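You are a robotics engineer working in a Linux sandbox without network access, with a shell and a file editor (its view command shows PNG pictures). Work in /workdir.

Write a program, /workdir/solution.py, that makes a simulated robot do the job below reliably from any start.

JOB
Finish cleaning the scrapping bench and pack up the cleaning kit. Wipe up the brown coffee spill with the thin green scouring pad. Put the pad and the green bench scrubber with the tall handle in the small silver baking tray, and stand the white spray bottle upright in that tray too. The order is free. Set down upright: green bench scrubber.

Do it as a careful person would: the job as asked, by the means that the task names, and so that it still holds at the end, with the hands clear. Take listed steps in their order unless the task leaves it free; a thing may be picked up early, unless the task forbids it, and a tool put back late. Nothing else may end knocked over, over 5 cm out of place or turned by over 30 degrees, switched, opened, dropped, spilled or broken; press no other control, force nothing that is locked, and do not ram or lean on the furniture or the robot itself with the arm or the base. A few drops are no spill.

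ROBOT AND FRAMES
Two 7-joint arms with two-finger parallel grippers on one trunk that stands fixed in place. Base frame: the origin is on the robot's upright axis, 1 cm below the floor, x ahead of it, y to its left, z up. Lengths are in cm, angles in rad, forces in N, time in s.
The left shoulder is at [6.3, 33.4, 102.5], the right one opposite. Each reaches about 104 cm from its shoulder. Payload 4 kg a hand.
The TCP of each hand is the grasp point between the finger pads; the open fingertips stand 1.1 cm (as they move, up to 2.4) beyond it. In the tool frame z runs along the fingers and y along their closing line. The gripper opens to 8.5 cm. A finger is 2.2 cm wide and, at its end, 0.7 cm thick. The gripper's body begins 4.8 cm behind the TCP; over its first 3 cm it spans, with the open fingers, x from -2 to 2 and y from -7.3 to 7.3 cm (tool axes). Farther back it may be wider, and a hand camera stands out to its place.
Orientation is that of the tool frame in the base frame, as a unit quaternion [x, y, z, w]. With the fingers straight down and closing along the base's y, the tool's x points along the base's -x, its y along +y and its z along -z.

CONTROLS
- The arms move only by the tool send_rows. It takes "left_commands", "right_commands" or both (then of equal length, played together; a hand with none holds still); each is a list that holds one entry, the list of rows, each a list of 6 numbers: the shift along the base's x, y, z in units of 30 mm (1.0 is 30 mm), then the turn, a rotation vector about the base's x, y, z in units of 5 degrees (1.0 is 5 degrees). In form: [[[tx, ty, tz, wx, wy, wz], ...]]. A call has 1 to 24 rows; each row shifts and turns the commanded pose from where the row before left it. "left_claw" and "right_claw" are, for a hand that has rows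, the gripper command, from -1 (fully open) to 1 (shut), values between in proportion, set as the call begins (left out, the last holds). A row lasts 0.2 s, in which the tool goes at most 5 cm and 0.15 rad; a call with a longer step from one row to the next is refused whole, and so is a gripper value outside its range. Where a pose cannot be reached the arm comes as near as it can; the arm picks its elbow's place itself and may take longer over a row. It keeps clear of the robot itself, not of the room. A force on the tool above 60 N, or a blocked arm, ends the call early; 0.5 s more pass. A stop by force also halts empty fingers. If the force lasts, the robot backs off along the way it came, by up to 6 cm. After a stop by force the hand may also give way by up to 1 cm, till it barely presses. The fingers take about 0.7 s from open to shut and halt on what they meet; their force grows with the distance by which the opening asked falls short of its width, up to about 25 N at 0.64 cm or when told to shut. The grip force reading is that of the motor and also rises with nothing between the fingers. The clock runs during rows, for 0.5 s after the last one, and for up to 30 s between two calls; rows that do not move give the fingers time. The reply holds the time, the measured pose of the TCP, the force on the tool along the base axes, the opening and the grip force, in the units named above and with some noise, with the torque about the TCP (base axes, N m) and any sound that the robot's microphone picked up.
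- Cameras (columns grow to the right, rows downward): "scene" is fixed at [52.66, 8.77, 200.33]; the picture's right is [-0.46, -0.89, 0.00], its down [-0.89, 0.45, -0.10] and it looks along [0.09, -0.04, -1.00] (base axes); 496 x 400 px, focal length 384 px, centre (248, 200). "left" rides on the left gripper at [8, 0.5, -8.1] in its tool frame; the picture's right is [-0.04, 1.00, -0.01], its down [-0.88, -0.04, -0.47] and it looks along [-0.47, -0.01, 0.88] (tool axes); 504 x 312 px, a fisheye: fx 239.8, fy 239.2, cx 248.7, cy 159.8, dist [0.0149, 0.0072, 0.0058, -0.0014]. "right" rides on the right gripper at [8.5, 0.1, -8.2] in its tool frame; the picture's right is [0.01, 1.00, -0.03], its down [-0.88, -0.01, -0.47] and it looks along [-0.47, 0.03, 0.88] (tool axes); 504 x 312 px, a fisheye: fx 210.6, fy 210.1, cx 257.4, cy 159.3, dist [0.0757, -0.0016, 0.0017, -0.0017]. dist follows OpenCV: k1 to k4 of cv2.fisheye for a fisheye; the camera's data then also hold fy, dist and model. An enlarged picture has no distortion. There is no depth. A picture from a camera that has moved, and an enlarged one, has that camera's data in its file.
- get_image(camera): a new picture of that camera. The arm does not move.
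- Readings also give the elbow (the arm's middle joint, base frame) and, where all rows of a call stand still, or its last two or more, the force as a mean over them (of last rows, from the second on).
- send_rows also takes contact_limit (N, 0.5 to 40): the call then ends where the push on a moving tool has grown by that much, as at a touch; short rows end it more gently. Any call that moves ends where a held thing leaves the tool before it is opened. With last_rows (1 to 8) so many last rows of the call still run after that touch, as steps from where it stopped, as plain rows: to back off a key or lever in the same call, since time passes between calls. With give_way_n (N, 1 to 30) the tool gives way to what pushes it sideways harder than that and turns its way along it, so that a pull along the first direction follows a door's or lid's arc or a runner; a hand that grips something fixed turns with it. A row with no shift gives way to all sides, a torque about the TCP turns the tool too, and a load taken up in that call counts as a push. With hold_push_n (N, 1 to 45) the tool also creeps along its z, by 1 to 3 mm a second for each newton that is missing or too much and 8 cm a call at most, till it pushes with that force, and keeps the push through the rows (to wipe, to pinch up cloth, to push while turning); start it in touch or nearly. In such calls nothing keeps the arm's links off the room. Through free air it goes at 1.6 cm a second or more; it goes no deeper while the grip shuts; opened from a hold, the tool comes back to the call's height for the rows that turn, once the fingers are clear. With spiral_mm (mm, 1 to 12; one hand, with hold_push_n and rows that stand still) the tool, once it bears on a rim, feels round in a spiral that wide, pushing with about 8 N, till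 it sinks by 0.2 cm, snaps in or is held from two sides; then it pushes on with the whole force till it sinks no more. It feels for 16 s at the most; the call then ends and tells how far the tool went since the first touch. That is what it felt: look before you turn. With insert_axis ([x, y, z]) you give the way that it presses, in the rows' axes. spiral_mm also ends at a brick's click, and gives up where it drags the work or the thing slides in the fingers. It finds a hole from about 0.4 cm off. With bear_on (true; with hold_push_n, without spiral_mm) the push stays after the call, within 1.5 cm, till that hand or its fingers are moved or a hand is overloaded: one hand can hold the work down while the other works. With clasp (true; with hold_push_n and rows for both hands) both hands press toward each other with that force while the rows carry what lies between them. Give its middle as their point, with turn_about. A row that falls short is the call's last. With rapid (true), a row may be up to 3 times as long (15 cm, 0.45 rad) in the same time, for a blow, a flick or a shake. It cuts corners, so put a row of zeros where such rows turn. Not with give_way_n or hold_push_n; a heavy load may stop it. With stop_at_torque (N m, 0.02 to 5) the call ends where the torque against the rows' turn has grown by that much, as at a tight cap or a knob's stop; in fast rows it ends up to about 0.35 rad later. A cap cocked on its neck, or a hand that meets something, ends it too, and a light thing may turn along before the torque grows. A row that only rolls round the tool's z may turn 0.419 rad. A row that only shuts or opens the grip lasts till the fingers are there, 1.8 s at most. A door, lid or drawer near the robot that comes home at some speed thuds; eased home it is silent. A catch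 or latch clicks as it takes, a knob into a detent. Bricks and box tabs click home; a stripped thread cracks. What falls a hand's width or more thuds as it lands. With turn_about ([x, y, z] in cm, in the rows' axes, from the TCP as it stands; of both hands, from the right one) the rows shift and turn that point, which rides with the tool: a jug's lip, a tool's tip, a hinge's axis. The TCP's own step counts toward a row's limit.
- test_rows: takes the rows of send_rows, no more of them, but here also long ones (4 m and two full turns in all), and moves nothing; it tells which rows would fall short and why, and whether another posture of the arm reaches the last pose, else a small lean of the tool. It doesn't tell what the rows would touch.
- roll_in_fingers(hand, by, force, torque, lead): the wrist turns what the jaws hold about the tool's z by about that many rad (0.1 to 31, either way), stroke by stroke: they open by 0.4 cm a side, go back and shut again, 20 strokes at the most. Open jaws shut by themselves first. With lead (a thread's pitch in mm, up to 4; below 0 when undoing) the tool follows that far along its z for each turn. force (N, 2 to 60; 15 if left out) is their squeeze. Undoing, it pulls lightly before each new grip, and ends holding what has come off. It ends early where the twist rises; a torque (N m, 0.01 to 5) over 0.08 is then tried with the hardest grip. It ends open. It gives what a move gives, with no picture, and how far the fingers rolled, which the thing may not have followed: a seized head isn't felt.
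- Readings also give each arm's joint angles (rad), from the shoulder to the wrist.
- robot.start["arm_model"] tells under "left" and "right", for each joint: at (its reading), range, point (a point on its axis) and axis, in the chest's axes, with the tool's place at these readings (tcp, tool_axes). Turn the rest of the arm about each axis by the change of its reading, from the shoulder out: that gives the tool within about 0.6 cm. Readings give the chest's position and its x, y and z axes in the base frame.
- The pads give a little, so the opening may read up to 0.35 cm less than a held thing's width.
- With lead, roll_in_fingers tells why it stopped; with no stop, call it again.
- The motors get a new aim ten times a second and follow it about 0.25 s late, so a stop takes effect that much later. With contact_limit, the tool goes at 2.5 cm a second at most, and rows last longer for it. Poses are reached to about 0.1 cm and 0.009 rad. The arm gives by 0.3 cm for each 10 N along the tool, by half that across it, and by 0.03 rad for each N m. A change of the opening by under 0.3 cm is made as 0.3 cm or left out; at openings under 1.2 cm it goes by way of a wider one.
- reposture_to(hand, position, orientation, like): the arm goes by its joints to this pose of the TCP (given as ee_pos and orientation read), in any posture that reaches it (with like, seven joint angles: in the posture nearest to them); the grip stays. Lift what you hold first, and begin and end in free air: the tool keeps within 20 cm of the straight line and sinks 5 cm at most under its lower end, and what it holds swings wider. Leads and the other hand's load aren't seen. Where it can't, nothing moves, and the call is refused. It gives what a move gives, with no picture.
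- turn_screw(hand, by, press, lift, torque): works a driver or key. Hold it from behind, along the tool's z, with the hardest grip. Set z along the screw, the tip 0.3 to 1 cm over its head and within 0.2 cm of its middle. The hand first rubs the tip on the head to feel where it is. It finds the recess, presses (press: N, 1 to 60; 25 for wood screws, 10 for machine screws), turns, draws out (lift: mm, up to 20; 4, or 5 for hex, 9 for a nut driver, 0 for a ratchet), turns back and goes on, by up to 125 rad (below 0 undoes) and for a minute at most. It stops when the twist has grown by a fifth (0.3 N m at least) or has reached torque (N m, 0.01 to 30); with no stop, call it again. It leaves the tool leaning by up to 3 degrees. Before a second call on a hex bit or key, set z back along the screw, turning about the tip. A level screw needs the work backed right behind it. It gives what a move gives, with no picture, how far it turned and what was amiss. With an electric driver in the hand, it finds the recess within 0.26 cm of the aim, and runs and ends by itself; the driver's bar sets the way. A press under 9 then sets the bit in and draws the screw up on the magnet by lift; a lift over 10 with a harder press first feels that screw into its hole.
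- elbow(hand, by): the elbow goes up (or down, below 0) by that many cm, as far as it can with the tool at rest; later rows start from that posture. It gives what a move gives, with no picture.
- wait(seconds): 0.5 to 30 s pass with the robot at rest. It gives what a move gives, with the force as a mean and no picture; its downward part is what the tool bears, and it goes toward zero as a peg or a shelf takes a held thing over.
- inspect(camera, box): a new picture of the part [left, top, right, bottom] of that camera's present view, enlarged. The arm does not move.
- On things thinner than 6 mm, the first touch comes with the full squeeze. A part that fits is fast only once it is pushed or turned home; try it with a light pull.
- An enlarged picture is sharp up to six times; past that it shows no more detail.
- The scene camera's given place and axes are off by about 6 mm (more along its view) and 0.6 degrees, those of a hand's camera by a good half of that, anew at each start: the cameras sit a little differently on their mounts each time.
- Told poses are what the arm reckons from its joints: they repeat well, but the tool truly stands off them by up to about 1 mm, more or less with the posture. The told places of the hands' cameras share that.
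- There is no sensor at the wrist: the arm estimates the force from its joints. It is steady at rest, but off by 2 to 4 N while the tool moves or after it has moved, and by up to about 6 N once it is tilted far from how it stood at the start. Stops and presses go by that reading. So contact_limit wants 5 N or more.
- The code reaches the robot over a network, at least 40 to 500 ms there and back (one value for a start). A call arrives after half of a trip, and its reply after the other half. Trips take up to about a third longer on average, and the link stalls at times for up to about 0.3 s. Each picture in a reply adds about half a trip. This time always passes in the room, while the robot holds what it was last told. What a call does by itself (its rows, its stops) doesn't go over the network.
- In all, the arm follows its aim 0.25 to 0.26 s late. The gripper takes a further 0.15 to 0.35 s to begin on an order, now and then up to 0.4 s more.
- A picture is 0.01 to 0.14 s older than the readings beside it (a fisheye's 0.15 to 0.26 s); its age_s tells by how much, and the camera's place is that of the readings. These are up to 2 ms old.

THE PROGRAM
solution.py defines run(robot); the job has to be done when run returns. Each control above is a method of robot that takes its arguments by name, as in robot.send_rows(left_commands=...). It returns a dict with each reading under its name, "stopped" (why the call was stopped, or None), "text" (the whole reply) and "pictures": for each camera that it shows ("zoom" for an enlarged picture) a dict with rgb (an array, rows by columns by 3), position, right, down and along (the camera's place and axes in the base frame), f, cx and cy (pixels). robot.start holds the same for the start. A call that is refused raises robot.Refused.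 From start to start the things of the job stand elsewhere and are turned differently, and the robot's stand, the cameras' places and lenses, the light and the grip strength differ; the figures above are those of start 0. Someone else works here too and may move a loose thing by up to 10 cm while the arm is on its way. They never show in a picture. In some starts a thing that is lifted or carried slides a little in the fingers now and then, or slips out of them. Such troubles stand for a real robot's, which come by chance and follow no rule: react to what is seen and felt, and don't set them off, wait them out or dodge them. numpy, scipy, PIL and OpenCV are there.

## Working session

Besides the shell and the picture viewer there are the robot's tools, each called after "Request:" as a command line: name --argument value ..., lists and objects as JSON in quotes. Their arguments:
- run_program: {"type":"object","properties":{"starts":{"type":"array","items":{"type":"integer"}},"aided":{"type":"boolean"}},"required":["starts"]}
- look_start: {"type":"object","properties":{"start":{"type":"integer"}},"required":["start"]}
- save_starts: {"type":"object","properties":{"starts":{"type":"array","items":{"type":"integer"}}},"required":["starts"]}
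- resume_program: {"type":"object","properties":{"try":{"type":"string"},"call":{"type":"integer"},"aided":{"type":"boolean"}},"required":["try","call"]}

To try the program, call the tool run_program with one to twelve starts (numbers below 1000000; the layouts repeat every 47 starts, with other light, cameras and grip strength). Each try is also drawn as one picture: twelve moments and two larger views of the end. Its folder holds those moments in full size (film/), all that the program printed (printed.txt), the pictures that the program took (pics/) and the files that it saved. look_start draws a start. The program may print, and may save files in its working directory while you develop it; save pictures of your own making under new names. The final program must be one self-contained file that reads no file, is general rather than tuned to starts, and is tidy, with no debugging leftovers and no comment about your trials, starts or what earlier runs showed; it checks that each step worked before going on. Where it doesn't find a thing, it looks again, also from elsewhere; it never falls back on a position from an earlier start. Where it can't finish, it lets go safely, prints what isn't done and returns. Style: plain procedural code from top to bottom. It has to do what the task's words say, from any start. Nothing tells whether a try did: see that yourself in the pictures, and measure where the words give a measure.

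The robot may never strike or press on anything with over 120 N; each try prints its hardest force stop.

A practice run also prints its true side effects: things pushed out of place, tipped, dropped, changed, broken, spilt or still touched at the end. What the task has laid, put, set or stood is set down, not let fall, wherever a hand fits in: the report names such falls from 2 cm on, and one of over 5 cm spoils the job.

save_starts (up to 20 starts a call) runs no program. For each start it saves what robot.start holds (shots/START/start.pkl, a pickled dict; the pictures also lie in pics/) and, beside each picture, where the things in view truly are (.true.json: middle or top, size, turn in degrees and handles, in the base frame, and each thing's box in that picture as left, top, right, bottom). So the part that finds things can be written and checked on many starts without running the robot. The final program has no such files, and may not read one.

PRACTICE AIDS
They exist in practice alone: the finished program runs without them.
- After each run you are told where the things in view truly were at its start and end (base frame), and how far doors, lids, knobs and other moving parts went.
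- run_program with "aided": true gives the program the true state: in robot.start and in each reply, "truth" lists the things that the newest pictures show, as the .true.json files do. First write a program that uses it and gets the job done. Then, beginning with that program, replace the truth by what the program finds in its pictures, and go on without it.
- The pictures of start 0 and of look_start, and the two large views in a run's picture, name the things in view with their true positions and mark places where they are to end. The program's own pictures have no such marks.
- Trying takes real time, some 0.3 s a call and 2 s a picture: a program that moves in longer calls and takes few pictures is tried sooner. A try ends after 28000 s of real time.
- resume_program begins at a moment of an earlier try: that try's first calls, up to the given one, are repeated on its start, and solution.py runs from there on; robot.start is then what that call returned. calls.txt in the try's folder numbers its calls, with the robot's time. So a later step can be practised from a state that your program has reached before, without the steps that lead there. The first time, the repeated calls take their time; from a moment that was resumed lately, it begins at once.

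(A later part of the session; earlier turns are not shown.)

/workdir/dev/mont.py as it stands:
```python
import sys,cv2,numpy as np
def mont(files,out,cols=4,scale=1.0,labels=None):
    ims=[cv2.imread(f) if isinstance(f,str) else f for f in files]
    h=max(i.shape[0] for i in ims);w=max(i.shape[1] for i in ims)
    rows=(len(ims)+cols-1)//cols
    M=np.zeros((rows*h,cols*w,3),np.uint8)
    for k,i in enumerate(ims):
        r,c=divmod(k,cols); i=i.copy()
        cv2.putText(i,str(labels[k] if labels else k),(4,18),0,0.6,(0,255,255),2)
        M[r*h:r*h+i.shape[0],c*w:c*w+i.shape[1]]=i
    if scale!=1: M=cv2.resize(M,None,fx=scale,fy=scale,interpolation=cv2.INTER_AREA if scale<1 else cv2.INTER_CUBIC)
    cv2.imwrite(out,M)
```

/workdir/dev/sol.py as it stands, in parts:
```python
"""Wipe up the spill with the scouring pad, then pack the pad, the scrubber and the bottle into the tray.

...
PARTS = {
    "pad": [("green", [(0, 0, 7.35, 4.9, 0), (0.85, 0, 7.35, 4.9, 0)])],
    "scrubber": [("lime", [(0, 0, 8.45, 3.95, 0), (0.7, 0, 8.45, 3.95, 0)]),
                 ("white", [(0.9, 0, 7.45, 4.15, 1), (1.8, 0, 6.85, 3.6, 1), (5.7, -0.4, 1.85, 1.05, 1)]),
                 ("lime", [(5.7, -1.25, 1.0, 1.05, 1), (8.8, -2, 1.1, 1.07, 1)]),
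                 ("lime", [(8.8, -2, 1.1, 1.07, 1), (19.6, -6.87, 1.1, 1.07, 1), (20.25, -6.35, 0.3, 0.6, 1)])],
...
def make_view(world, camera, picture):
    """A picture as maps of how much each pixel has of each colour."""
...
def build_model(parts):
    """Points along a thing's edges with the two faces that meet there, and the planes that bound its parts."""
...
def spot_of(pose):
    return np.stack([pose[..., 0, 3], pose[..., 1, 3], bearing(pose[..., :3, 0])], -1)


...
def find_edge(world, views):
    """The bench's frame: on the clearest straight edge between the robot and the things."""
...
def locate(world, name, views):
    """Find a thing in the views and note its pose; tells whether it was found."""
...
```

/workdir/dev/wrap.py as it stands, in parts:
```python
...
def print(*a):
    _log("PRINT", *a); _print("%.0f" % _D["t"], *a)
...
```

```bash
cd /workdir/runs && ls 014_start0 | head -20; sed -n '103,106p;125,128p' 014_start0/calls.txt | cut -c1-900; for s in 0 2 3 5; do echo == $s; grep -h "REFUSED\|stopped" 014_start$s/log.txt | grep -v "force on the tool changed" | cut -c1-160 | head -30; done
```

```text
calls.txt
film
film.png
log.txt
pics
printed.txt
shots.pkl
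solution.py
103 195.4 s reposture_to
104 198.2 s reposture_to
105 201.7 s reposture_to
106 205.1 s reposture_to
125 229.7 s send_rows
126 232.0 s send_rows
127 232.4 s get_image
128 232.6 s get_image
== 0
 105  198.2 REFUSED reposture_to it found no way there; nothing moved
 127  232.0   send l 6 [83.5 -25.1 110.6] F[-2 3 -4] w3.44  stopped in row 6 (left hand): the arm was blocked; the comma
 131  235.5   send l 2 [83.9 -25.2 110.7] F[-2 3 -4] w3.44  stopped in row 2 (left hand): the arm was blocked; the comma
 135  239.0   send l 2 [84.2 -25.4 110.7] F[-2 4 -4] w3.44  stopped in row 2 (left hand): the arm was blocked; the comma
 161  277.7 REFUSED reposture_to it found no way there; nothing moved
 174  299.8 REFUSED reposture_to it found no way there; nothing moved
 196  336.4   send l 6 [83.4 -25.3 110.5] F[-2 2 -5] w3.48  stopped in row 6 (left hand): the arm was blocked; the comma
 200  339.8   send l 2 [83.7 -25.4 110.6] F[-1 3 -6] w3.48  stopped in row 2 (left hand): the arm was blocked; the comma
 204  343.3   send l 2 [84.1 -25.5 110.6] F[-1 3 -3] w3.48  stopped in row 2 (left hand): the arm was blocked; the comma
 208  346.8   send l 2 [84.4 -25.6 110.6] F[-2 3 -3] w3.48  stopped in row 2 (left hand): the arm was blocked; the comma
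 212  350.3   send l 2 [84.8 -25.8 110.7] F[-2 3 -3] w3.48  stopped in row 2 (left hand): the arm was blocked; the comma
 216  353.8   send l 2 [85.1 -26.0 110.6] F[-2 3 -4] w3.48  stopped in row 2 (left hand): the arm was blocked; the comma
 220  357.3   send l 2 [85.4 -26.1 110.6] F[-2 4 -3] w3.48  stopped in row 2 (left hand): the arm was blocked; the comma
 224  360.9   send l 2 [85.7 -26.3 110.5] F[-1 4 -3] w3.48  stopped in row 2 (left hand): the arm was blocked; the comma
 228  364.5   send l 2 [86.0 -26.5 110.6] F[-3 3 -4] w3.48  stopped in row 2 (left hand): the arm was blocked; the comma
 263  417.6   send l 6 [85.1 -26.4 110.5] F[-2 4 -4] w3.48  stopped in row 6 (left hand): the arm was blocked; the comma
 267  421.4   send l 2 [85.3 -26.7 110.6] F[-1 3 -2] w3.48  stopped in row 2 (left hand): the arm was blocked; the comma
 271  424.8   send l 2 [85.6 -26.9 110.7] F[-2 3 -3] w3.48  stopped in row 2 (left hand): the arm was blocked; the comma
 275  428.5   send l 2 [86.0 -27.1 110.7] F[-2 3 -4] w3.48  stopped in row 2 (left hand): the arm was blocked; the comma
 279  432.1   send l 2 [86.3 -27.1 110.7] F[-2 4 -3] w3.48  stopped in row 2 (left hand): the arm was blocked; the comma
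== 2
  19   50.2   send r 10 [80.6 4.5 93.8] F[1 2 -1] w8.03 {'contact_limit': 6} stopped in row 10 (right hand): the force on the tool change
  83  192.7 REFUSED reposture_to it found no way there; nothing moved
  94  203.8 REFUSED reposture_to it found no way there; nothing moved
 104  213.7 REFUSED reposture_to it found no way there; nothing moved
 114  221.7 REFUSED reposture_to it found no way there; nothing moved
 152  279.6 REFUSED reposture_to it found no way there; nothing moved
== 3
  32   75.0   send r 10 [39.9 -57.6 93.9] F[1 -0 2] w8.04 {'contact_limit': 6} stopped in row 10 (right hand): the force on the tool change
 101  196.3   send r 24 [68.1 -27.1 102.6] F[1 2 3] w0.45 {'contact_limit': 7} stopped in row 12 (right hand): the force on the tool change
== 5
  23   55.4   send r 10 [64.8 -19.3 94.8] F[-2 0 3] w8.04 {'contact_limit': 6} stopped in row 10 (right hand): the force on the tool change
 278  563.5 REFUSED reposture_to it found no way there; nothing moved
 863 1398.3 REFUSED reposture_to it found no way there; nothing moved
```

```bash
cd /workdir/dev && cat > rr.py <<'E'
"""Helpers to replay perception on a run's logged views."""
import pickle,glob,cv2,numpy as np
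open('/workdir/dev/sol.py','w').write(''.join(open(f).read() for f in sorted(glob.glob('/workdir/dev/src/*.py'))))
import sol as S
from sol import *
from mont import mont
np.set_printoptions(suppress=True,precision=2,linewidth=200)
MODELS={n:build_model(p) for n,p in PARTS.items()}
def shots(run): return pickle.load(open(glob.glob(f'/workdir/runs/{run}/shots.pkl')[0],'rb'))
def pics(sh): return [(c,{**p,'rgb':cv2.imdecode(p['rgb'],1)}) for c,p in sh['pics']]
def restore(sh):
    w=pickle.loads(pickle.dumps(sh['world'])); w['models']=MODELS
    return w,[make_view(w,c,p) for c,p in pics(sh)]
def show(shs,out='/tmp/v.png',h=312):
    rows=[np.hstack([cv2.resize(p['rgb'][:,:,::-1],(int(p['rgb'].shape[1]*h/p['rgb'].shape[0]),h)) for c,p in pics(sh)]) for sh in shs]
    W=max(r.shape[1] for r in rows); cv2.imwrite(out,np.vstack([np.pad(r,((0,0),(0,W-r.shape[1]),(0,0))) for r in rows]))
E
python - <<'E'
from rr import *
sh=shots('014_start0')
for i in (17,19,20):
    r=sh[i]['world']['readings']; print(r['left_joint angles'],r['left_elbow'],r['stopped'])
print(sh[20]['world']['readings']['text'])
print(sh[20]['world']['arms']['left']['range'].T)
show([sh[12],sh[20]])
E
```

```text
[0.271, 1.087, -0.03, 1.089, 1.04, -1.11, -0.784] [42.0, 23.6, 122.11] None
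[0.431, 1.333, 0.035, 0.431, 1.159, -0.827, -1.173] [43.38, 16.41, 112.3] None
[0.436, 1.335, 0.072, 0.391, 1.197, -0.805, -1.269] [43.3, 16.21, 112.18] stopped in row 6 (left hand): the arm was blocked; the commanded pose is now the measured one
t: 232.0
left_ee_pos: [83.49, -25.07, 110.6]
left_orientation: [0.561, -0.364, 0.615, 0.418]
left_contact_force: [-1.6, 3.4, -4.5]
left_torque: [0.36, -0.18, -0.46]
left_width: 3.44
left_grasp_force: 24.8
left_joint angles: [0.436, 1.335, 0.072, 0.391, 1.197, -0.805, -1.269]
left_elbow: [43.3, 16.21, 112.18]
right_ee_pos: [48.94, -30.9, 127.29]
right_orientation: [0.7, 0.398, 0.515, -0.293]
right_contact_force: [2.0, -1.5, 0.2]
right_torque: [0.04, 0.32, 0.49]
right_width: 8.04
right_grasp_force: 0.1
right_joint angles: [-0.649, 0.136, 0.059, 1.682, -1.243, 1.656, 1.859]
right_elbow: [10.3, -36.9, 144.22]
left joints allow a turn about the tool's z of: [4.363, -1.745]
chest position: [0.02, -0.01, 102.46]
chest axes: [[1.0, 0.0, -0.0001], [0.0, 1.0, 0.0], [0.0001, 0.0, 1.0]]
stops so far: 1
stopped in row 6 (left hand): the arm was blocked; the commanded pose is now the measured one
[[-3.05 -2.2  -3.05  0.03 -3.05 -2.04 -3.05]
 [ 3.05  2.2   3.05  2.53  3.05  2.04  3.05]]
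```

View /tmp/v.png

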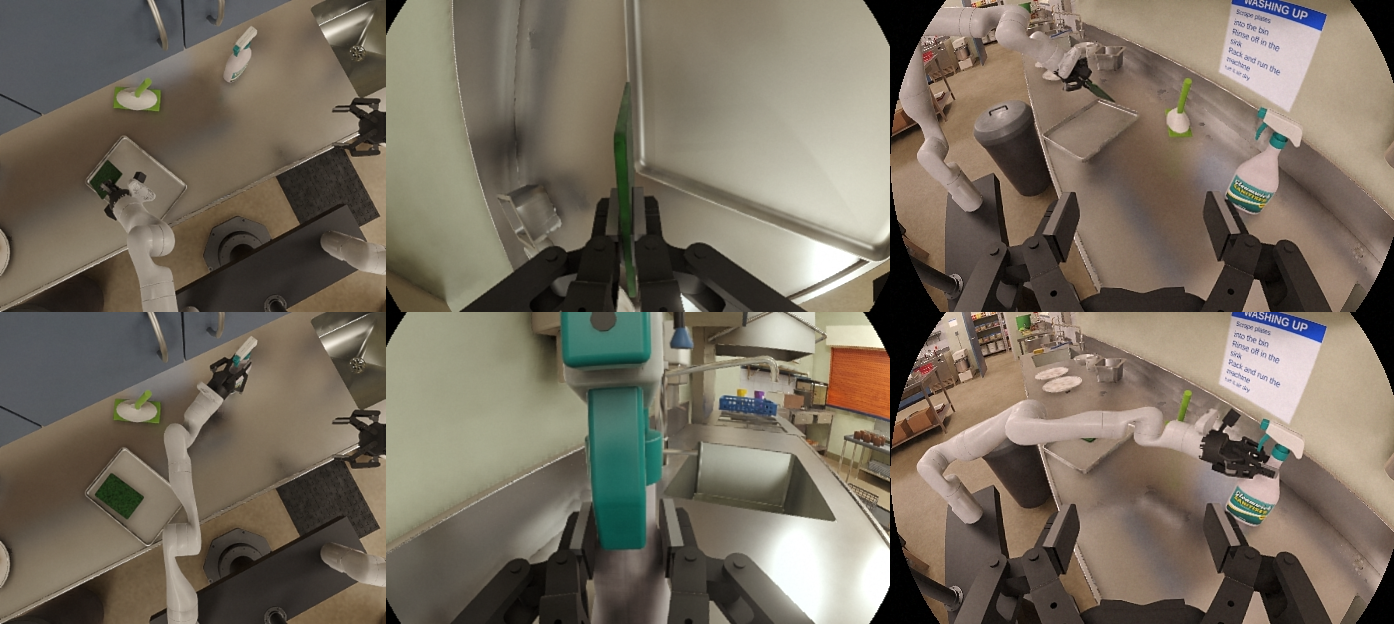

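```bash
cd /workdir/runs && cat > ../dev/lg.sh <<'E'
#!/bin/sh
# lg.sh run from to : compact log (drops side locates that are fine and idle repostures)
python - "$@" <<'P'
import sys,re,glob
f=glob.glob(f'/workdir/runs/{sys.argv[1]}/log.txt')[0]; a,b=(int(sys.argv[2]),int(sys.argv[3])) if len(sys.argv)>3 else (0,9999)
first=False; out=[]; last={}
for l in open(f):
    p=l.split()
    if not p or not p[0].isdigit(): print(l.rstrip()); continue
    if not a<=int(p[0])<=b: continue
    if p[2]=='views': first=True; v=p[3]; continue
    if p[2] in('pad','tray','scrubber','bottle'):
        m=re.search(r'err \[(.*?)\] yaw (\S+)',l); bad='NOT' in l or not m or max(abs(float(x)) for x in m[1].split())>.7 or abs(float(m[2]))>3
        if first or bad: print('   ',v,' '.join(p[2:]).replace('lean 0.0/0','').replace('OK ',''))
        first=False; continue
    if p[2]=='repo':
        pos=[round(float(x)) for x in re.search(r'\[(.*?)\]',l)[1].split()]
        if last.get(p[3])!=pos or 'stop' in l: print(p[0],'repo',p[3],*pos,l[l.index('stop'):].strip() if 'stop' in l else '')
        last[p[3]]=pos; continue
    print(p[0],re.sub(r'stopped in row (\d+) \(\w+ hand\): the ',r'STOP\1 ',' '.join(p[2:])).replace("contact_limit","cl").replace("'",""))
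P
E
chmod +x ../dev/lg.sh; ../dev/lg.sh 014_start5 0 215
```

```text
1 repo r 50 -40 129 
2 repo l 72 42 141 
3 repo l 51 36 129 
3 survey
    #0 pad m0.73 [73.0 -19.4 46.1] err [-0.4 0.4 -0.5] yaw 0.1 
8 wipe_spill
8 slide_pad over_spill
8 drag
8 press_pad
9 send r 1 [50.5 -39.6 128.8] F[2 1 -1] w8.04 {right_claw: -0.88}
11 repo r 46 -20 106 
12 repo r 54 -12 106 
13 repo r 74 -19 99 
    #1 pad m0.69 [64.8 -19.3 44.7] err [-0.1 0.3 -0.0] yaw -0.3 
16 drag
16 press_pad
18 repo r 65 -19 99 
    #2 pad m0.69 [64.8 -19.4 -135.2] err [-0.1 0.2 -0.0] yaw -0.2 
22 send r 4 [64.8 -19.4 96.2] F[-2 0 1] w8.04
23 send r 10 [64.8 -19.3 94.8] F[-2 0 3] w8.04 {cl: 6} STOP10 force on the tool change
24 send r 24 [58.6 -21.3 94.8] F[2 0 2] w8.04
25 send r 4 [57.6 -21.6 94.8] F[0 -1 3] w8.04
    #3 pad m0.73 [58.3 -21.3 -135.1] err [-0.1 0.2 0.0] yaw -0.1 
27 drag
28 send r 24 [60.0 -22.1 94.8] F[-1 -1 4] w8.04
29 send r 24 [54.4 -22.2 94.8] F[0 -2 3] w8.04
30 send r 1 [54.1 -22.2 94.8] F[0 -1 2] w8.04
    #4 pad m0.72 [55.4 -22.0 44.8] err [-0.0 0.2 0.0] yaw -0.2 
32 drag
33 send r 24 [57.0 -19.5 94.8] F[-1 2 2] w8.04
34 send r 24 [56.4 -22.3 94.8] F[-3 -2 2] w8.04
35 send r 14 [59.3 -19.5 94.8] F[-1 -2 2] w8.04
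    #5 pad m0.72 [60.5 -19.1 -135.2] err [-0.1 0.2 0.0] yaw 0.8 
37 slide_pad edge_places
37 drag
38 send r 24 [65.2 -16.8 94.8] F[-2 -0 2] w8.04
39 send r 24 [61.4 -15.6 94.8] F[1 -1 3] w8.04
40 send r 24 [55.1 -14.8 94.8] F[1 -1 1] w8.04
41 send r 5 [53.7 -14.7 94.8] F[1 -0 4] w8.04
    #6 pad m0.80 [55.6 -15.6 5.0] err [0.1 0.0 0.1] yaw -0.0 
43 drag
44 send r 24 [48.6 -17.3 94.8] F[0 2 3] w8.09
45 send r 24 [44.5 -21.4 94.8] F[-1 -0 3] w8.04
    #7 pad m0.66 [46.7 -22.6 -24.2] err [0.1 0.1 0.0] yaw -0.2 
47 drag
47 press_pad
48 send r 4 [44.5 -21.5 98.7] F[-1 -0 -1] w8.04
50 repo r 47 -23 99 
    #8 pad m0.62 [46.6 -22.7 -24.1] err [0.0 0.0 -0.0] yaw -0.1 
54 send r 4 [46.6 -22.6 96.2] F[-2 -0 -0] w8.04
55 send r 9 [46.7 -22.6 94.9] F[-1 0 1] w8.04 {cl: 6} STOP8 force on the tool changed
56 send r 15 [43.4 -20.8 94.9] F[-2 -1 0] w8.04
    #9 pad m0.71 [43.8 -21.3 145.7] err [0.1 0.0 -0.0] yaw -0.3 
59 send r 4 [43.4 -20.9 98.9] F[-1 -0 0] w8.04
60 repo r 50 -40 129 
61 survey
    #10 pad m0.60 [43.6 -21.4 -34.0] err [-0.1 -0.1 -0.0] yaw 1.0 
66 pack_pad
66 slide_pad edge_places
66 pick_up scrubber bench_places
68 repo l 73 38 113 
    #11 scrubber m0.65 [89.5 29.9 -32.0] err [-0.2 0.0 0.1] yaw -0.0 
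72 send l 6 [80.1 34.8 110.8] F[-0 4 3] w8.52
    #12 scrubber m0.64 [89.6 29.9 -32.0] err [-0.1 0.0 0.1] yaw -0.0 
75 send l 4 [84.5 33.0 109.4] F[1 1 2] w8.52
    #13 scrubber m0.56 [89.6 29.9 -32.0] err [-0.1 -0.0 0.1] yaw 0.0 
78 send l 1 [84.5 33.0 109.4] F[1 2 2] w2.16 {left_claw: 1.0}
79 send l 6 [84.5 33.0 113.3] F[0 2 0] w2.16
79 set_down bench_places
    #14 scrubber m0.52 [89.4 30.0 -32.1] err [-0.2 0.1 0.0] yaw -0.1 lean 0.4/0
83 send l 1 [84.5 33.0 113.3] F[1 2 0] w2.16
84 send l 9 [74.6 18.2 113.3] F[1 2 1] w2.16
85 send l 16 [67.6 -12.7 113.5] F[1 1 0] w2.16
    #15 scrubber m0.59 [73.4 -11.9 7.8] err [-0.2 -0.1 0.3] yaw 0.8 lean 0.7/0
89 send l 1 [67.6 -12.8 113.1] F[0 2 -0] w2.16
90 send l 2 [66.5 -15.3 113.2] F[-0 2 -0] w2.16
91 send l 2 [65.4 -18.1 113.2] F[-1 2 1] w2.16
    #16 scrubber m0.59 [71.1 -17.5 7.8] err [-0.3 -0.2 0.2] yaw 0.8 lean 0.4/1
95 send l 1 [65.3 -18.1 113.2] F[-0 2 1] w2.16
96 send l 4 [65.2 -18.0 110.8] F[-1 2 -0] w2.16
97 send l 10 [65.2 -18.0 109.5] F[1 2 1] w2.16 {cl: 5} STOP9 force on the tool changed
97 let_go left
98 send l 1 [65.2 -18.0 109.5] F[1 2 1] w4.15 {left_claw: 0.02}
99 send l 1 [65.2 -18.0 109.5] F[1 2 1] w8.52 {left_claw: -1.0}
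100 send l 7 [56.0 -20.9 112.1] F[-0 1 1] w8.52
100 pick_up scrubber bench_places
102 repo l 68 20 113 
103 repo l 58 5 123 
104 repo l 58 -8 113 
    #17 scrubber m0.64 [71.2 -17.1 6.4] err [-0.0 0.1 0.0] yaw -0.6 
108 send l 6 [62.6 -13.6 110.7] F[1 1 1] w8.52
    #18 scrubber m0.68 [71.2 -17.2 6.8] err [-0.0 0.0 0.0] yaw -0.2 
111 send l 4 [65.5 -17.5 109.4] F[2 3 2] w8.52
    #19 scrubber m0.62 [71.2 -17.2 7.0] err [0.0 0.0 0.0] yaw 0.0 
114 send l 1 [65.5 -17.4 109.5] F[2 2 4] w2.16 {left_claw: 1.0}
115 send l 6 [65.5 -17.4 113.2] F[1 3 -1] w2.16
115 set_down bench_places
    #20 scrubber m0.63 [70.9 -17.3 8.1] err [-0.1 0.1 0.1] yaw 1.1 lean 1.0/0
119 send l 1 [65.5 -17.5 113.3] F[1 3 0] w2.16
120 send l 2 [66.7 -14.8 113.2] F[1 1 0] w2.16
121 send l 2 [67.8 -12.2 113.3] F[0 2 -1] w2.16
    #21 scrubber m0.62 [73.4 -11.8 8.2] err [-0.1 0.1 0.1] yaw 1.2 lean 0.1/1
125 send l 1 [67.8 -12.2 113.2] F[-1 2 -1] w2.16
126 send l 4 [67.9 -12.2 110.7] F[1 1 -0] w2.16
127 send l 10 [67.8 -12.1 109.5] F[1 3 2] w2.16 {cl: 5} STOP8 force on the tool changed
127 let_go left
128 send l 1 [67.8 -12.2 109.5] F[0 2 1] w4.15 {left_claw: 0.02}
129 send l 1 [67.8 -12.2 109.5] F[1 2 1] w8.52 {left_claw: -1.0}
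130 send l 7 [62.1 -4.3 112.2] F[2 1 2] w8.52
130 pick_up scrubber bench_places
132 repo l 60 -2 113 
    #22 scrubber m0.66 [73.4 -11.9 6.4] err [-0.0 0.1 0.1] yaw -0.6 
136 send l 6 [64.9 -8.3 110.9] F[-0 1 2] w8.52
    #23 scrubber m0.68 [73.4 -11.9 6.9] err [0.0 0.1 0.1] yaw -0.1 
139 send l 4 [67.8 -12.3 109.4] F[-1 4 2] w8.52
    #24 scrubber m0.65 [73.4 -11.9 7.3] err [0.0 0.1 0.0] yaw 0.3 
142 send l 1 [67.7 -12.2 109.5] F[-0 4 2] w2.16 {left_claw: 1.0}
143 send l 6 [67.7 -12.3 113.2] F[2 3 0] w2.16
143 set_down bench_places
    #25 scrubber m0.65 [73.1 -12.1 8.0] err [-0.1 0.1 0.1] yaw 1.0 lean 1.0/0
147 send l 1 [67.9 -12.2 113.2] F[1 2 0] w2.16
148 send l 4 [67.9 -12.3 110.6] F[2 2 2] w2.16
149 send l 9 [67.9 -12.3 109.5] F[2 2 2] w2.16 {cl: 5} STOP8 force on the tool changed
149 let_go left
150 send l 1 [67.9 -12.3 109.5] F[1 2 2] w4.15 {left_claw: 0.02}
151 send l 1 [67.9 -12.3 109.5] F[1 3 2] w8.52 {left_claw: -1.0}
152 send l 7 [62.2 -4.6 112.0] F[1 2 2] w8.52
152 drag
152 press_pad
153 send l 1 [62.1 -4.6 112.0] F[1 2 2] w8.04 {left_claw: -0.88}
155 repo l 54 -9 126 
156 repo l 51 -8 119 
157 repo l 44 -22 99 
    #26 pad m0.67 [43.6 -21.2 145.4] err [-0.1 0.1 -0.0] yaw 0.4 
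161 send l 4 [43.7 -21.6 96.7] F[0 0 -0] w8.04
162 send l 10 [43.8 -21.6 95.3] F[1 2 1] w8.04 {cl: 6} STOP9 force on the tool changed
163 send l 24 [38.1 -17.7 95.3] F[1 1 1] w8.04
164 send l 24 [32.7 -13.9 95.2] F[0 1 -1] w8.04
165 send l 24 [27.1 -10.1 95.2] F[0 0 -1] w8.04
166 send l 5 [26.3 -9.0 95.2] F[1 2 -1] w8.04
    #27 pad NOT FOUND m0.32 [26.6 -8.3 137.3] err [-11.9 9.4 0.2] yaw -6.7 lean 0.0/3
168 PRINT Trouble: the pad is out of sight
169 send l 4 [26.2 -8.9 99.3] F[1 1 0] w8.04
170 repo l 29 -20 131 
171 repo l 51 20 114 
172 repo l 51 36 129 
173 survey
    #28 pad NOT FOUND m0.20 [26.6 -8.3 137.3] err [-11.9 9.4 0.2] yaw -6.7 lean 0.0/3
179 repo l 59 26 123 
179 PRINT Trouble: no clear way for the right arm
181 repo r 18 -54 98 
182 repo r 38 -24 109 
183 repo r 54 -22 123 
183 survey
    #29 pad NOT FOUND m0.16 [26.6 -8.3 137.3] err [-11.9 9.4 0.2] yaw -6.7 lean 0.0/3
188 repo l 69 52 131 
189 repo l 61 66 120 
190 repo l 56 52 111 
191 repo l 55 32 128 
192 repo r 55 -18 122 
    #30 pad NOT FOUND m0.13 [26.6 -8.3 137.3] err [-11.9 9.4 0.2] yaw -6.7 lean 0.0/3
196 repo l 61 43 109 
197 repo l 66 9 120 
198 repo r 54 -14 122 
    #31 pad NOT FOUND m0.19 [26.6 -8.3 137.3] err [-11.9 9.4 0.2] yaw -6.7 lean 0.0/3
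    #31 tray NOT FOUND [57.7 11.0 14.5] err [-0.1 -0.0 -0.0] yaw 0.5 
202 repo l 62 23 119 
203 repo l 59 17 118 
204 repo l 44 36 130 
205 repo r 50 -25 124 
206 repo r 44 -24 124 
207 repo r 39 -37 126 
    #32 pad NOT FOUND m0.13 [26.6 -8.3 137.3] err [-11.9 9.4 0.2] yaw -6.7 lean 0.0/3
211 repo l 45 36 126 
212 repo r 42 -35 125 
212 PRINT Trouble: not found: pad
214 survey
```

```bash
cd /workdir/dev && python - <<'E'
from rr import *
sh=shots('014_start5')
for i in (0,1,2,8,10,11):
    w,v=restore(sh[i]); 
    if i==0:
        for n in PARTS: locate(w,n,v)
    b=find_edge(w,v); print(i,spot_of(b), b[:3,0]@b[:3,3], w['setup'][18])
show([sh[0],sh[10]])
E
./lg.sh 014_start2 60 300
```

```text
0 [42.96 -5.71 -6.43] 43.333123556421214 92.88910589826891
1 [43.   -5.46 -6.5 ] 43.344691276246316 92.88910589826891
2 [43.11 -6.01 -6.93] 43.523504553429206 92.86633052319874
8 [ 42.8   -5.88 -10.21] 43.164141218362374 92.79774339534137
10 [ 29.52   7.6  -23.86] 23.927921033199663 92.81127138818388
11 [42.6  -4.81 -6.93] 42.8674326133021 92.8382139455596
60 repo r 48 -15 115 
61 repo r 36 2 119 
62 repo r 53 -15 97 
    #9 pad m0.68 [52.7 -15.6 159.3] err [0.1 -0.1 -0.3] yaw 0.3 
    #9 bottle NOT FOUND m0.34 [89.2 -21.6 157.3] err [0.3 0.5 -0.3] yaw 0.3 
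66 send r 4 [52.7 -15.6 94.8] F[-0 -0 1] w8.03
67 send r 10 [52.8 -15.6 93.6] F[-0 -0 3] w8.03 {cl: 6} STOP8 force on the tool changed
68 send r 15 [49.0 -17.3 93.6] F[1 -0 2] w8.03
    #10 pad m0.71 [49.5 -17.0 160.8] err [0.1 0.0 -0.1] yaw -0.2 
71 send r 4 [49.0 -17.3 97.5] F[-0 -1 0] w8.03
72 repo r 65 -38 127 
73 repo r 56 -25 126 
74 repo r 51 -37 129 
75 repo l 51 40 129 
75 survey
    #11 pad m0.67 [49.5 -17.0 161.1] err [0.2 -0.0 -0.3] yaw 0.1 
80 pack_pad
80 slide_pad edge_places
80 pinch_pad
81 send l 1 [50.7 39.9 129.0] F[3 -2 -0] w3.77 {left_claw: 0.11}
83 REFUSED reposture_to it found no way there; nothing moved
83 PRINT Trouble: it found no way there; nothing moved
85 survey
    #12 pad m0.68 [49.5 -17.0 -19.0] err [0.2 -0.0 -0.2] yaw 0.0 
90 pack_pad
90 slide_pad edge_places
90 pinch_pad
91 send l 1 [50.7 39.9 129.0] F[3 -2 -0] w3.77 {left_claw: 0.11}
93 repo l 29 -4 145 
94 REFUSED reposture_to it found no way there; nothing moved
94 PRINT Trouble: it found no way there; nothing moved
95 repo l 51 40 129 
96 survey
    #13 pad m0.67 [49.5 -17.0 -19.0] err [0.2 -0.0 -0.2] yaw -0.0 
101 pack_pad
101 slide_pad edge_places
101 pinch_pad
102 send l 1 [50.7 39.9 129.1] F[4 -0 1] w3.77 {left_claw: 0.11}
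104 REFUSED reposture_to it found no way there; nothing moved
104 PRINT Trouble: it found no way there; nothing moved
106 survey
    #14 pad m0.68 [49.6 -17.0 160.9] err [0.3 -0.0 -0.2] yaw -0.1 
111 pack_pad
111 slide_pad edge_places
111 pinch_pad
112 send l 1 [50.7 39.9 129.1] F[4 -0 1] w3.77 {left_claw: 0.11}
114 REFUSED reposture_to it found no way there; nothing moved
114 PRINT Trouble: it found no way there; nothing moved
116 survey
    #15 pad m0.68 [49.6 -17.0 160.9] err [0.3 -0.0 -0.2] yaw -0.1 
121 pack_pad
121 slide_pad edge_places
121 pinch_pad
122 send l 1 [50.7 39.9 129.1] F[4 0 1] w3.77 {left_claw: 0.11}
124 repo l 54 25 111 
125 repo l 45 -4 140 
126 repo l 13 -10 164 
127 repo l 35 -25 125 
128 repo l 37 -13 92 
    #16 pad m0.66 [49.5 -17.0 160.6] err [0.2 0.0 -0.0] yaw -0.4 
132 send l 5 [41.1 -14.0 92.1] F[3 -1 2] w3.77
133 send l 5 [43.3 -14.8 92.0] F[1 -1 3] w3.77 {cl: 9}
134 send l 1 [43.3 -14.8 92.0] F[1 -1 3] w0.44 {left_claw: 1.0}
135 send l 9 [43.3 -14.8 101.0] F[3 -2 -1] w0.44
136 send l 3 [47.1 -16.1 102.1] F[1 0 2] w0.44
136 lay_pad
    #17 pad m0.50 [53.2 -18.3 -19.2] err [0.1 0.0 -0.0] yaw -0.2 lean 1.0/0
140 repo l 66 30 107 
    #18 pad m0.31 [66.9 34.0 81.9] err [0.2 0.1 -0.1] yaw -0.1 lean 50.7/50
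144 send l 1 [66.1 30.8 107.0] F[0 -1 5] w0.44
145 send l 9 [66.2 30.7 102.9] F[-1 -1 5] w0.44 {cl: 8}
146 send l 4 [66.4 31.9 103.9] F[-1 -2 4] w4.00 {left_claw: 0.06}
147 send l 15 [65.5 25.9 95.5] F[0 -2 3] w4.00
148 send l 4 [65.5 24.4 95.5] F[1 -1 3] w4.00
149 send l 7 [65.3 23.4 101.6] F[0 0 3] w4.00
150 repo l 48 64 117 
151 repo l 17 76 134 
152 REFUSED reposture_to it found no way there; nothing moved
152 PRINT Trouble: it found no way there; nothing moved
153 repo l 24 61 172 
154 repo l 35 8 139 
155 repo l 51 40 129 
156 survey
    #19 pad m0.67 [66.5 32.5 81.8] err [0.1 0.2 -0.1] yaw -0.2 
161 pick_up bottle tray_places
162 send r 1 [51.3 -37.1 129.4] F[2 1 -3] w8.53 {right_claw: -1.0}
164 repo r 52 -58 120 
165 repo r 56 -42 123 
166 repo r 75 -22 111 
    #20 bottle m0.38 [89.1 -22.0 157.2] err [0.2 0.0 0.0] yaw 0.2 
    #20 tray NOT FOUND [62.4 27.4 82.5] err [0.1 -0.1 -0.0] yaw 0.5 
170 send r 6 [83.4 -22.1 110.8] F[2 2 -3] w8.53
    #21 bottle m0.40 [89.1 -22.0 157.6] err [0.2 0.1 -0.0] yaw 0.6 
173 send r 4 [88.4 -22.0 110.7] F[2 1 -2] w8.53
    #22 bottle m0.33 [89.0 -22.0 156.4] err [0.1 0.1 -0.0] yaw -0.6 
176 send r 1 [88.4 -22.0 110.7] F[2 1 -3] w2.99 {right_claw: 1.0}
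177 send r 6 [88.4 -22.0 114.4] F[2 2 -11] w2.99
177 set_down tray_places
    #23 bottle m0.32 [89.8 -23.2 156.9] err [0.2 -0.4 -0.1] yaw -0.1 lean 4.0/0
    #23 tray NOT FOUND [62.4 27.4 82.5] err [0.1 -0.1 -0.0] yaw 0.5 
181 send r 1 [88.4 -22.0 114.6] F[2 1 -11] w2.99
182 send r 16 [72.8 6.1 114.7] F[1 1 -10] w2.99
183 send r 16 [57.2 34.0 114.9] F[-1 0 -9] w2.96
    #24 bottle m0.56 [56.5 34.0 -100.2] err [-0.0 0.1 -0.0] yaw -1.2 lean 2.4/3
    #24 pad m0.65 [66.6 32.4 -98.1] err [0.3 0.1 -1.1] yaw -0.1 lean 10.3/0
    #24 tray NOT FOUND [62.4 27.4 82.5] err [0.1 -0.1 -0.0] yaw 0.5 
187 send r 1 [57.5 34.1 113.4] F[-1 1 -8] w2.96
188 send r 2 [57.7 34.1 111.5] F[-1 -1 -8] w2.96
189 send r 5 [57.4 34.0 111.4] F[0 -1 -8] w2.96 {cl: 5}
189 let_go right
190 send r 1 [57.2 34.0 112.3] F[0 2 1] w4.99 {right_claw: -0.17}
191 send r 1 [57.2 33.9 112.6] F[1 1 0] w8.53 {right_claw: -1.0}
192 send r 7 [60.3 24.4 112.8] F[1 -0 -1] w8.53
193 repo r 69 10 106 
194 repo r 48 -13 116 
195 repo r 51 -37 129 
196 survey
    #25 pad m0.61 [68.5 32.0 79.6] err [0.3 0.3 -0.0] yaw 0.6 
    #25 tray NOT FOUND [62.4 27.4 82.5] err [0.1 -0.1 -0.0] yaw 0.5 
202 repo r 47 -24 127 
203 repo r 54 -21 123 
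204 repo r 62 -22 123 
205 repo l 48 36 129 
    #26 pad m0.70 [68.4 31.9 79.3] err [0.2 0.2 -0.0] yaw 0.3 
    #26 tray NOT FOUND [62.4 27.4 82.5] err [0.1 -0.1 -0.0] yaw 0.5 
209 repo r 56 -9 113 
210 repo r 62 -29 122 
211 repo r 61 -2 121 
212 repo l 40 84 132 
213 repo l 41 69 134 
214 repo l 54 20 127 
    #27 pad m0.69 [68.4 31.9 79.5] err [0.2 0.2 -0.0] yaw 0.5 
    #27 tray NOT FOUND [62.4 27.4 82.5] err [0.1 -0.1 -0.0] yaw 0.5 
218 repo r 70 -39 121 
219 repo r 53 -48 115 
220 repo r 45 -37 126 
221 repo l 57 60 155 
222 repo l 55 57 154 
223 repo l 44 39 130 
    #28 pad m0.64 [68.4 31.9 79.4] err [0.2 0.2 0.0] yaw 0.4 
227 repo r 44 -37 130 
228 pick_up scrubber tray_places
229 send l 1 [44.0 39.4 129.7] F[2 -1 2] w8.53 {left_claw: -1.0}
231 repo l 48 66 114 
232 repo l 36 90 126 
233 repo l 83 29 115 
    #29 scrubber m0.62 [92.8 32.5 111.3] err [0.0 0.1 0.0] yaw 0.3 
    #29 tray NOT FOUND [62.3 27.4 82.5] err [-0.0 -0.1 0.0] yaw 0.5 
237 send l 6 [90.2 28.1 110.9] F[2 -1 2] w8.53
    #30 scrubber m0.64 [92.8 32.4 111.2] err [0.0 0.0 0.0] yaw 0.2 
240 send l 4 [94.5 27.3 108.4] F[1 -1 0] w8.53
    #31 scrubber m0.59 [92.9 32.4 111.0] err [0.1 -0.0 0.1] yaw 0.0 
243 send l 1 [94.5 27.3 108.3] F[1 -1 1] w2.16 {left_claw: 1.0}
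244 send l 6 [94.5 27.3 112.2] F[2 -1 -1] w2.16
244 set_down tray_places
    #32 scrubber m0.53 [92.8 32.3 111.5] err [-0.0 0.0 0.2] yaw 0.5 lean 0.4/0
    #32 tray NOT FOUND [62.3 27.4 82.5] err [-0.0 -0.1 0.0] yaw 0.5 
248 send l 1 [94.5 27.3 112.2] F[2 -1 -1] w2.16
249 send l 15 [70.6 12.6 112.2] F[3 -2 2] w2.16
250 send l 7 [66.4 18.0 112.1] F[2 -2 2] w2.16
    #33 scrubber m0.66 [61.4 19.1 171.7] err [0.1 0.1 0.2] yaw -0.3 lean 0.6/0
    #33 pad m0.53 [66.4 34.5 169.2] err [-1.8 2.8 0.0] yaw -89.8 
    #33 tray NOT FOUND [62.3 27.4 82.5] err [-0.0 -0.1 0.0] yaw 0.5 
254 send l 1 [66.3 18.6 112.0] F[1 -3 3] w2.16
255 send l 4 [66.5 18.6 109.8] F[1 -2 4] w2.16
256 send l 10 [66.4 18.7 108.8] F[2 -2 6] w2.16 {cl: 5} STOP7 force on the tool changed
256 let_go left
257 send l 1 [66.4 18.7 108.8] F[2 -2 6] w4.16 {left_claw: 0.02}
258 send l 1 [66.4 18.7 108.8] F[2 -2 6] w8.48 {left_claw: -1.0}
259 send l 7 [61.2 11.6 113.8] F[3 -1 3] w8.48
260 repo l 83 -10 125 
261 repo l 77 52 125 
262 repo l 44 66 129 
263 repo l 44 39 130 
264 survey
    #34 pad m0.57 [68.4 31.7 -100.7] err [0.2 0.0 0.0] yaw 0.3 
269 PRINT Done: the spill is wiped up and the kit stands in the tray.
```

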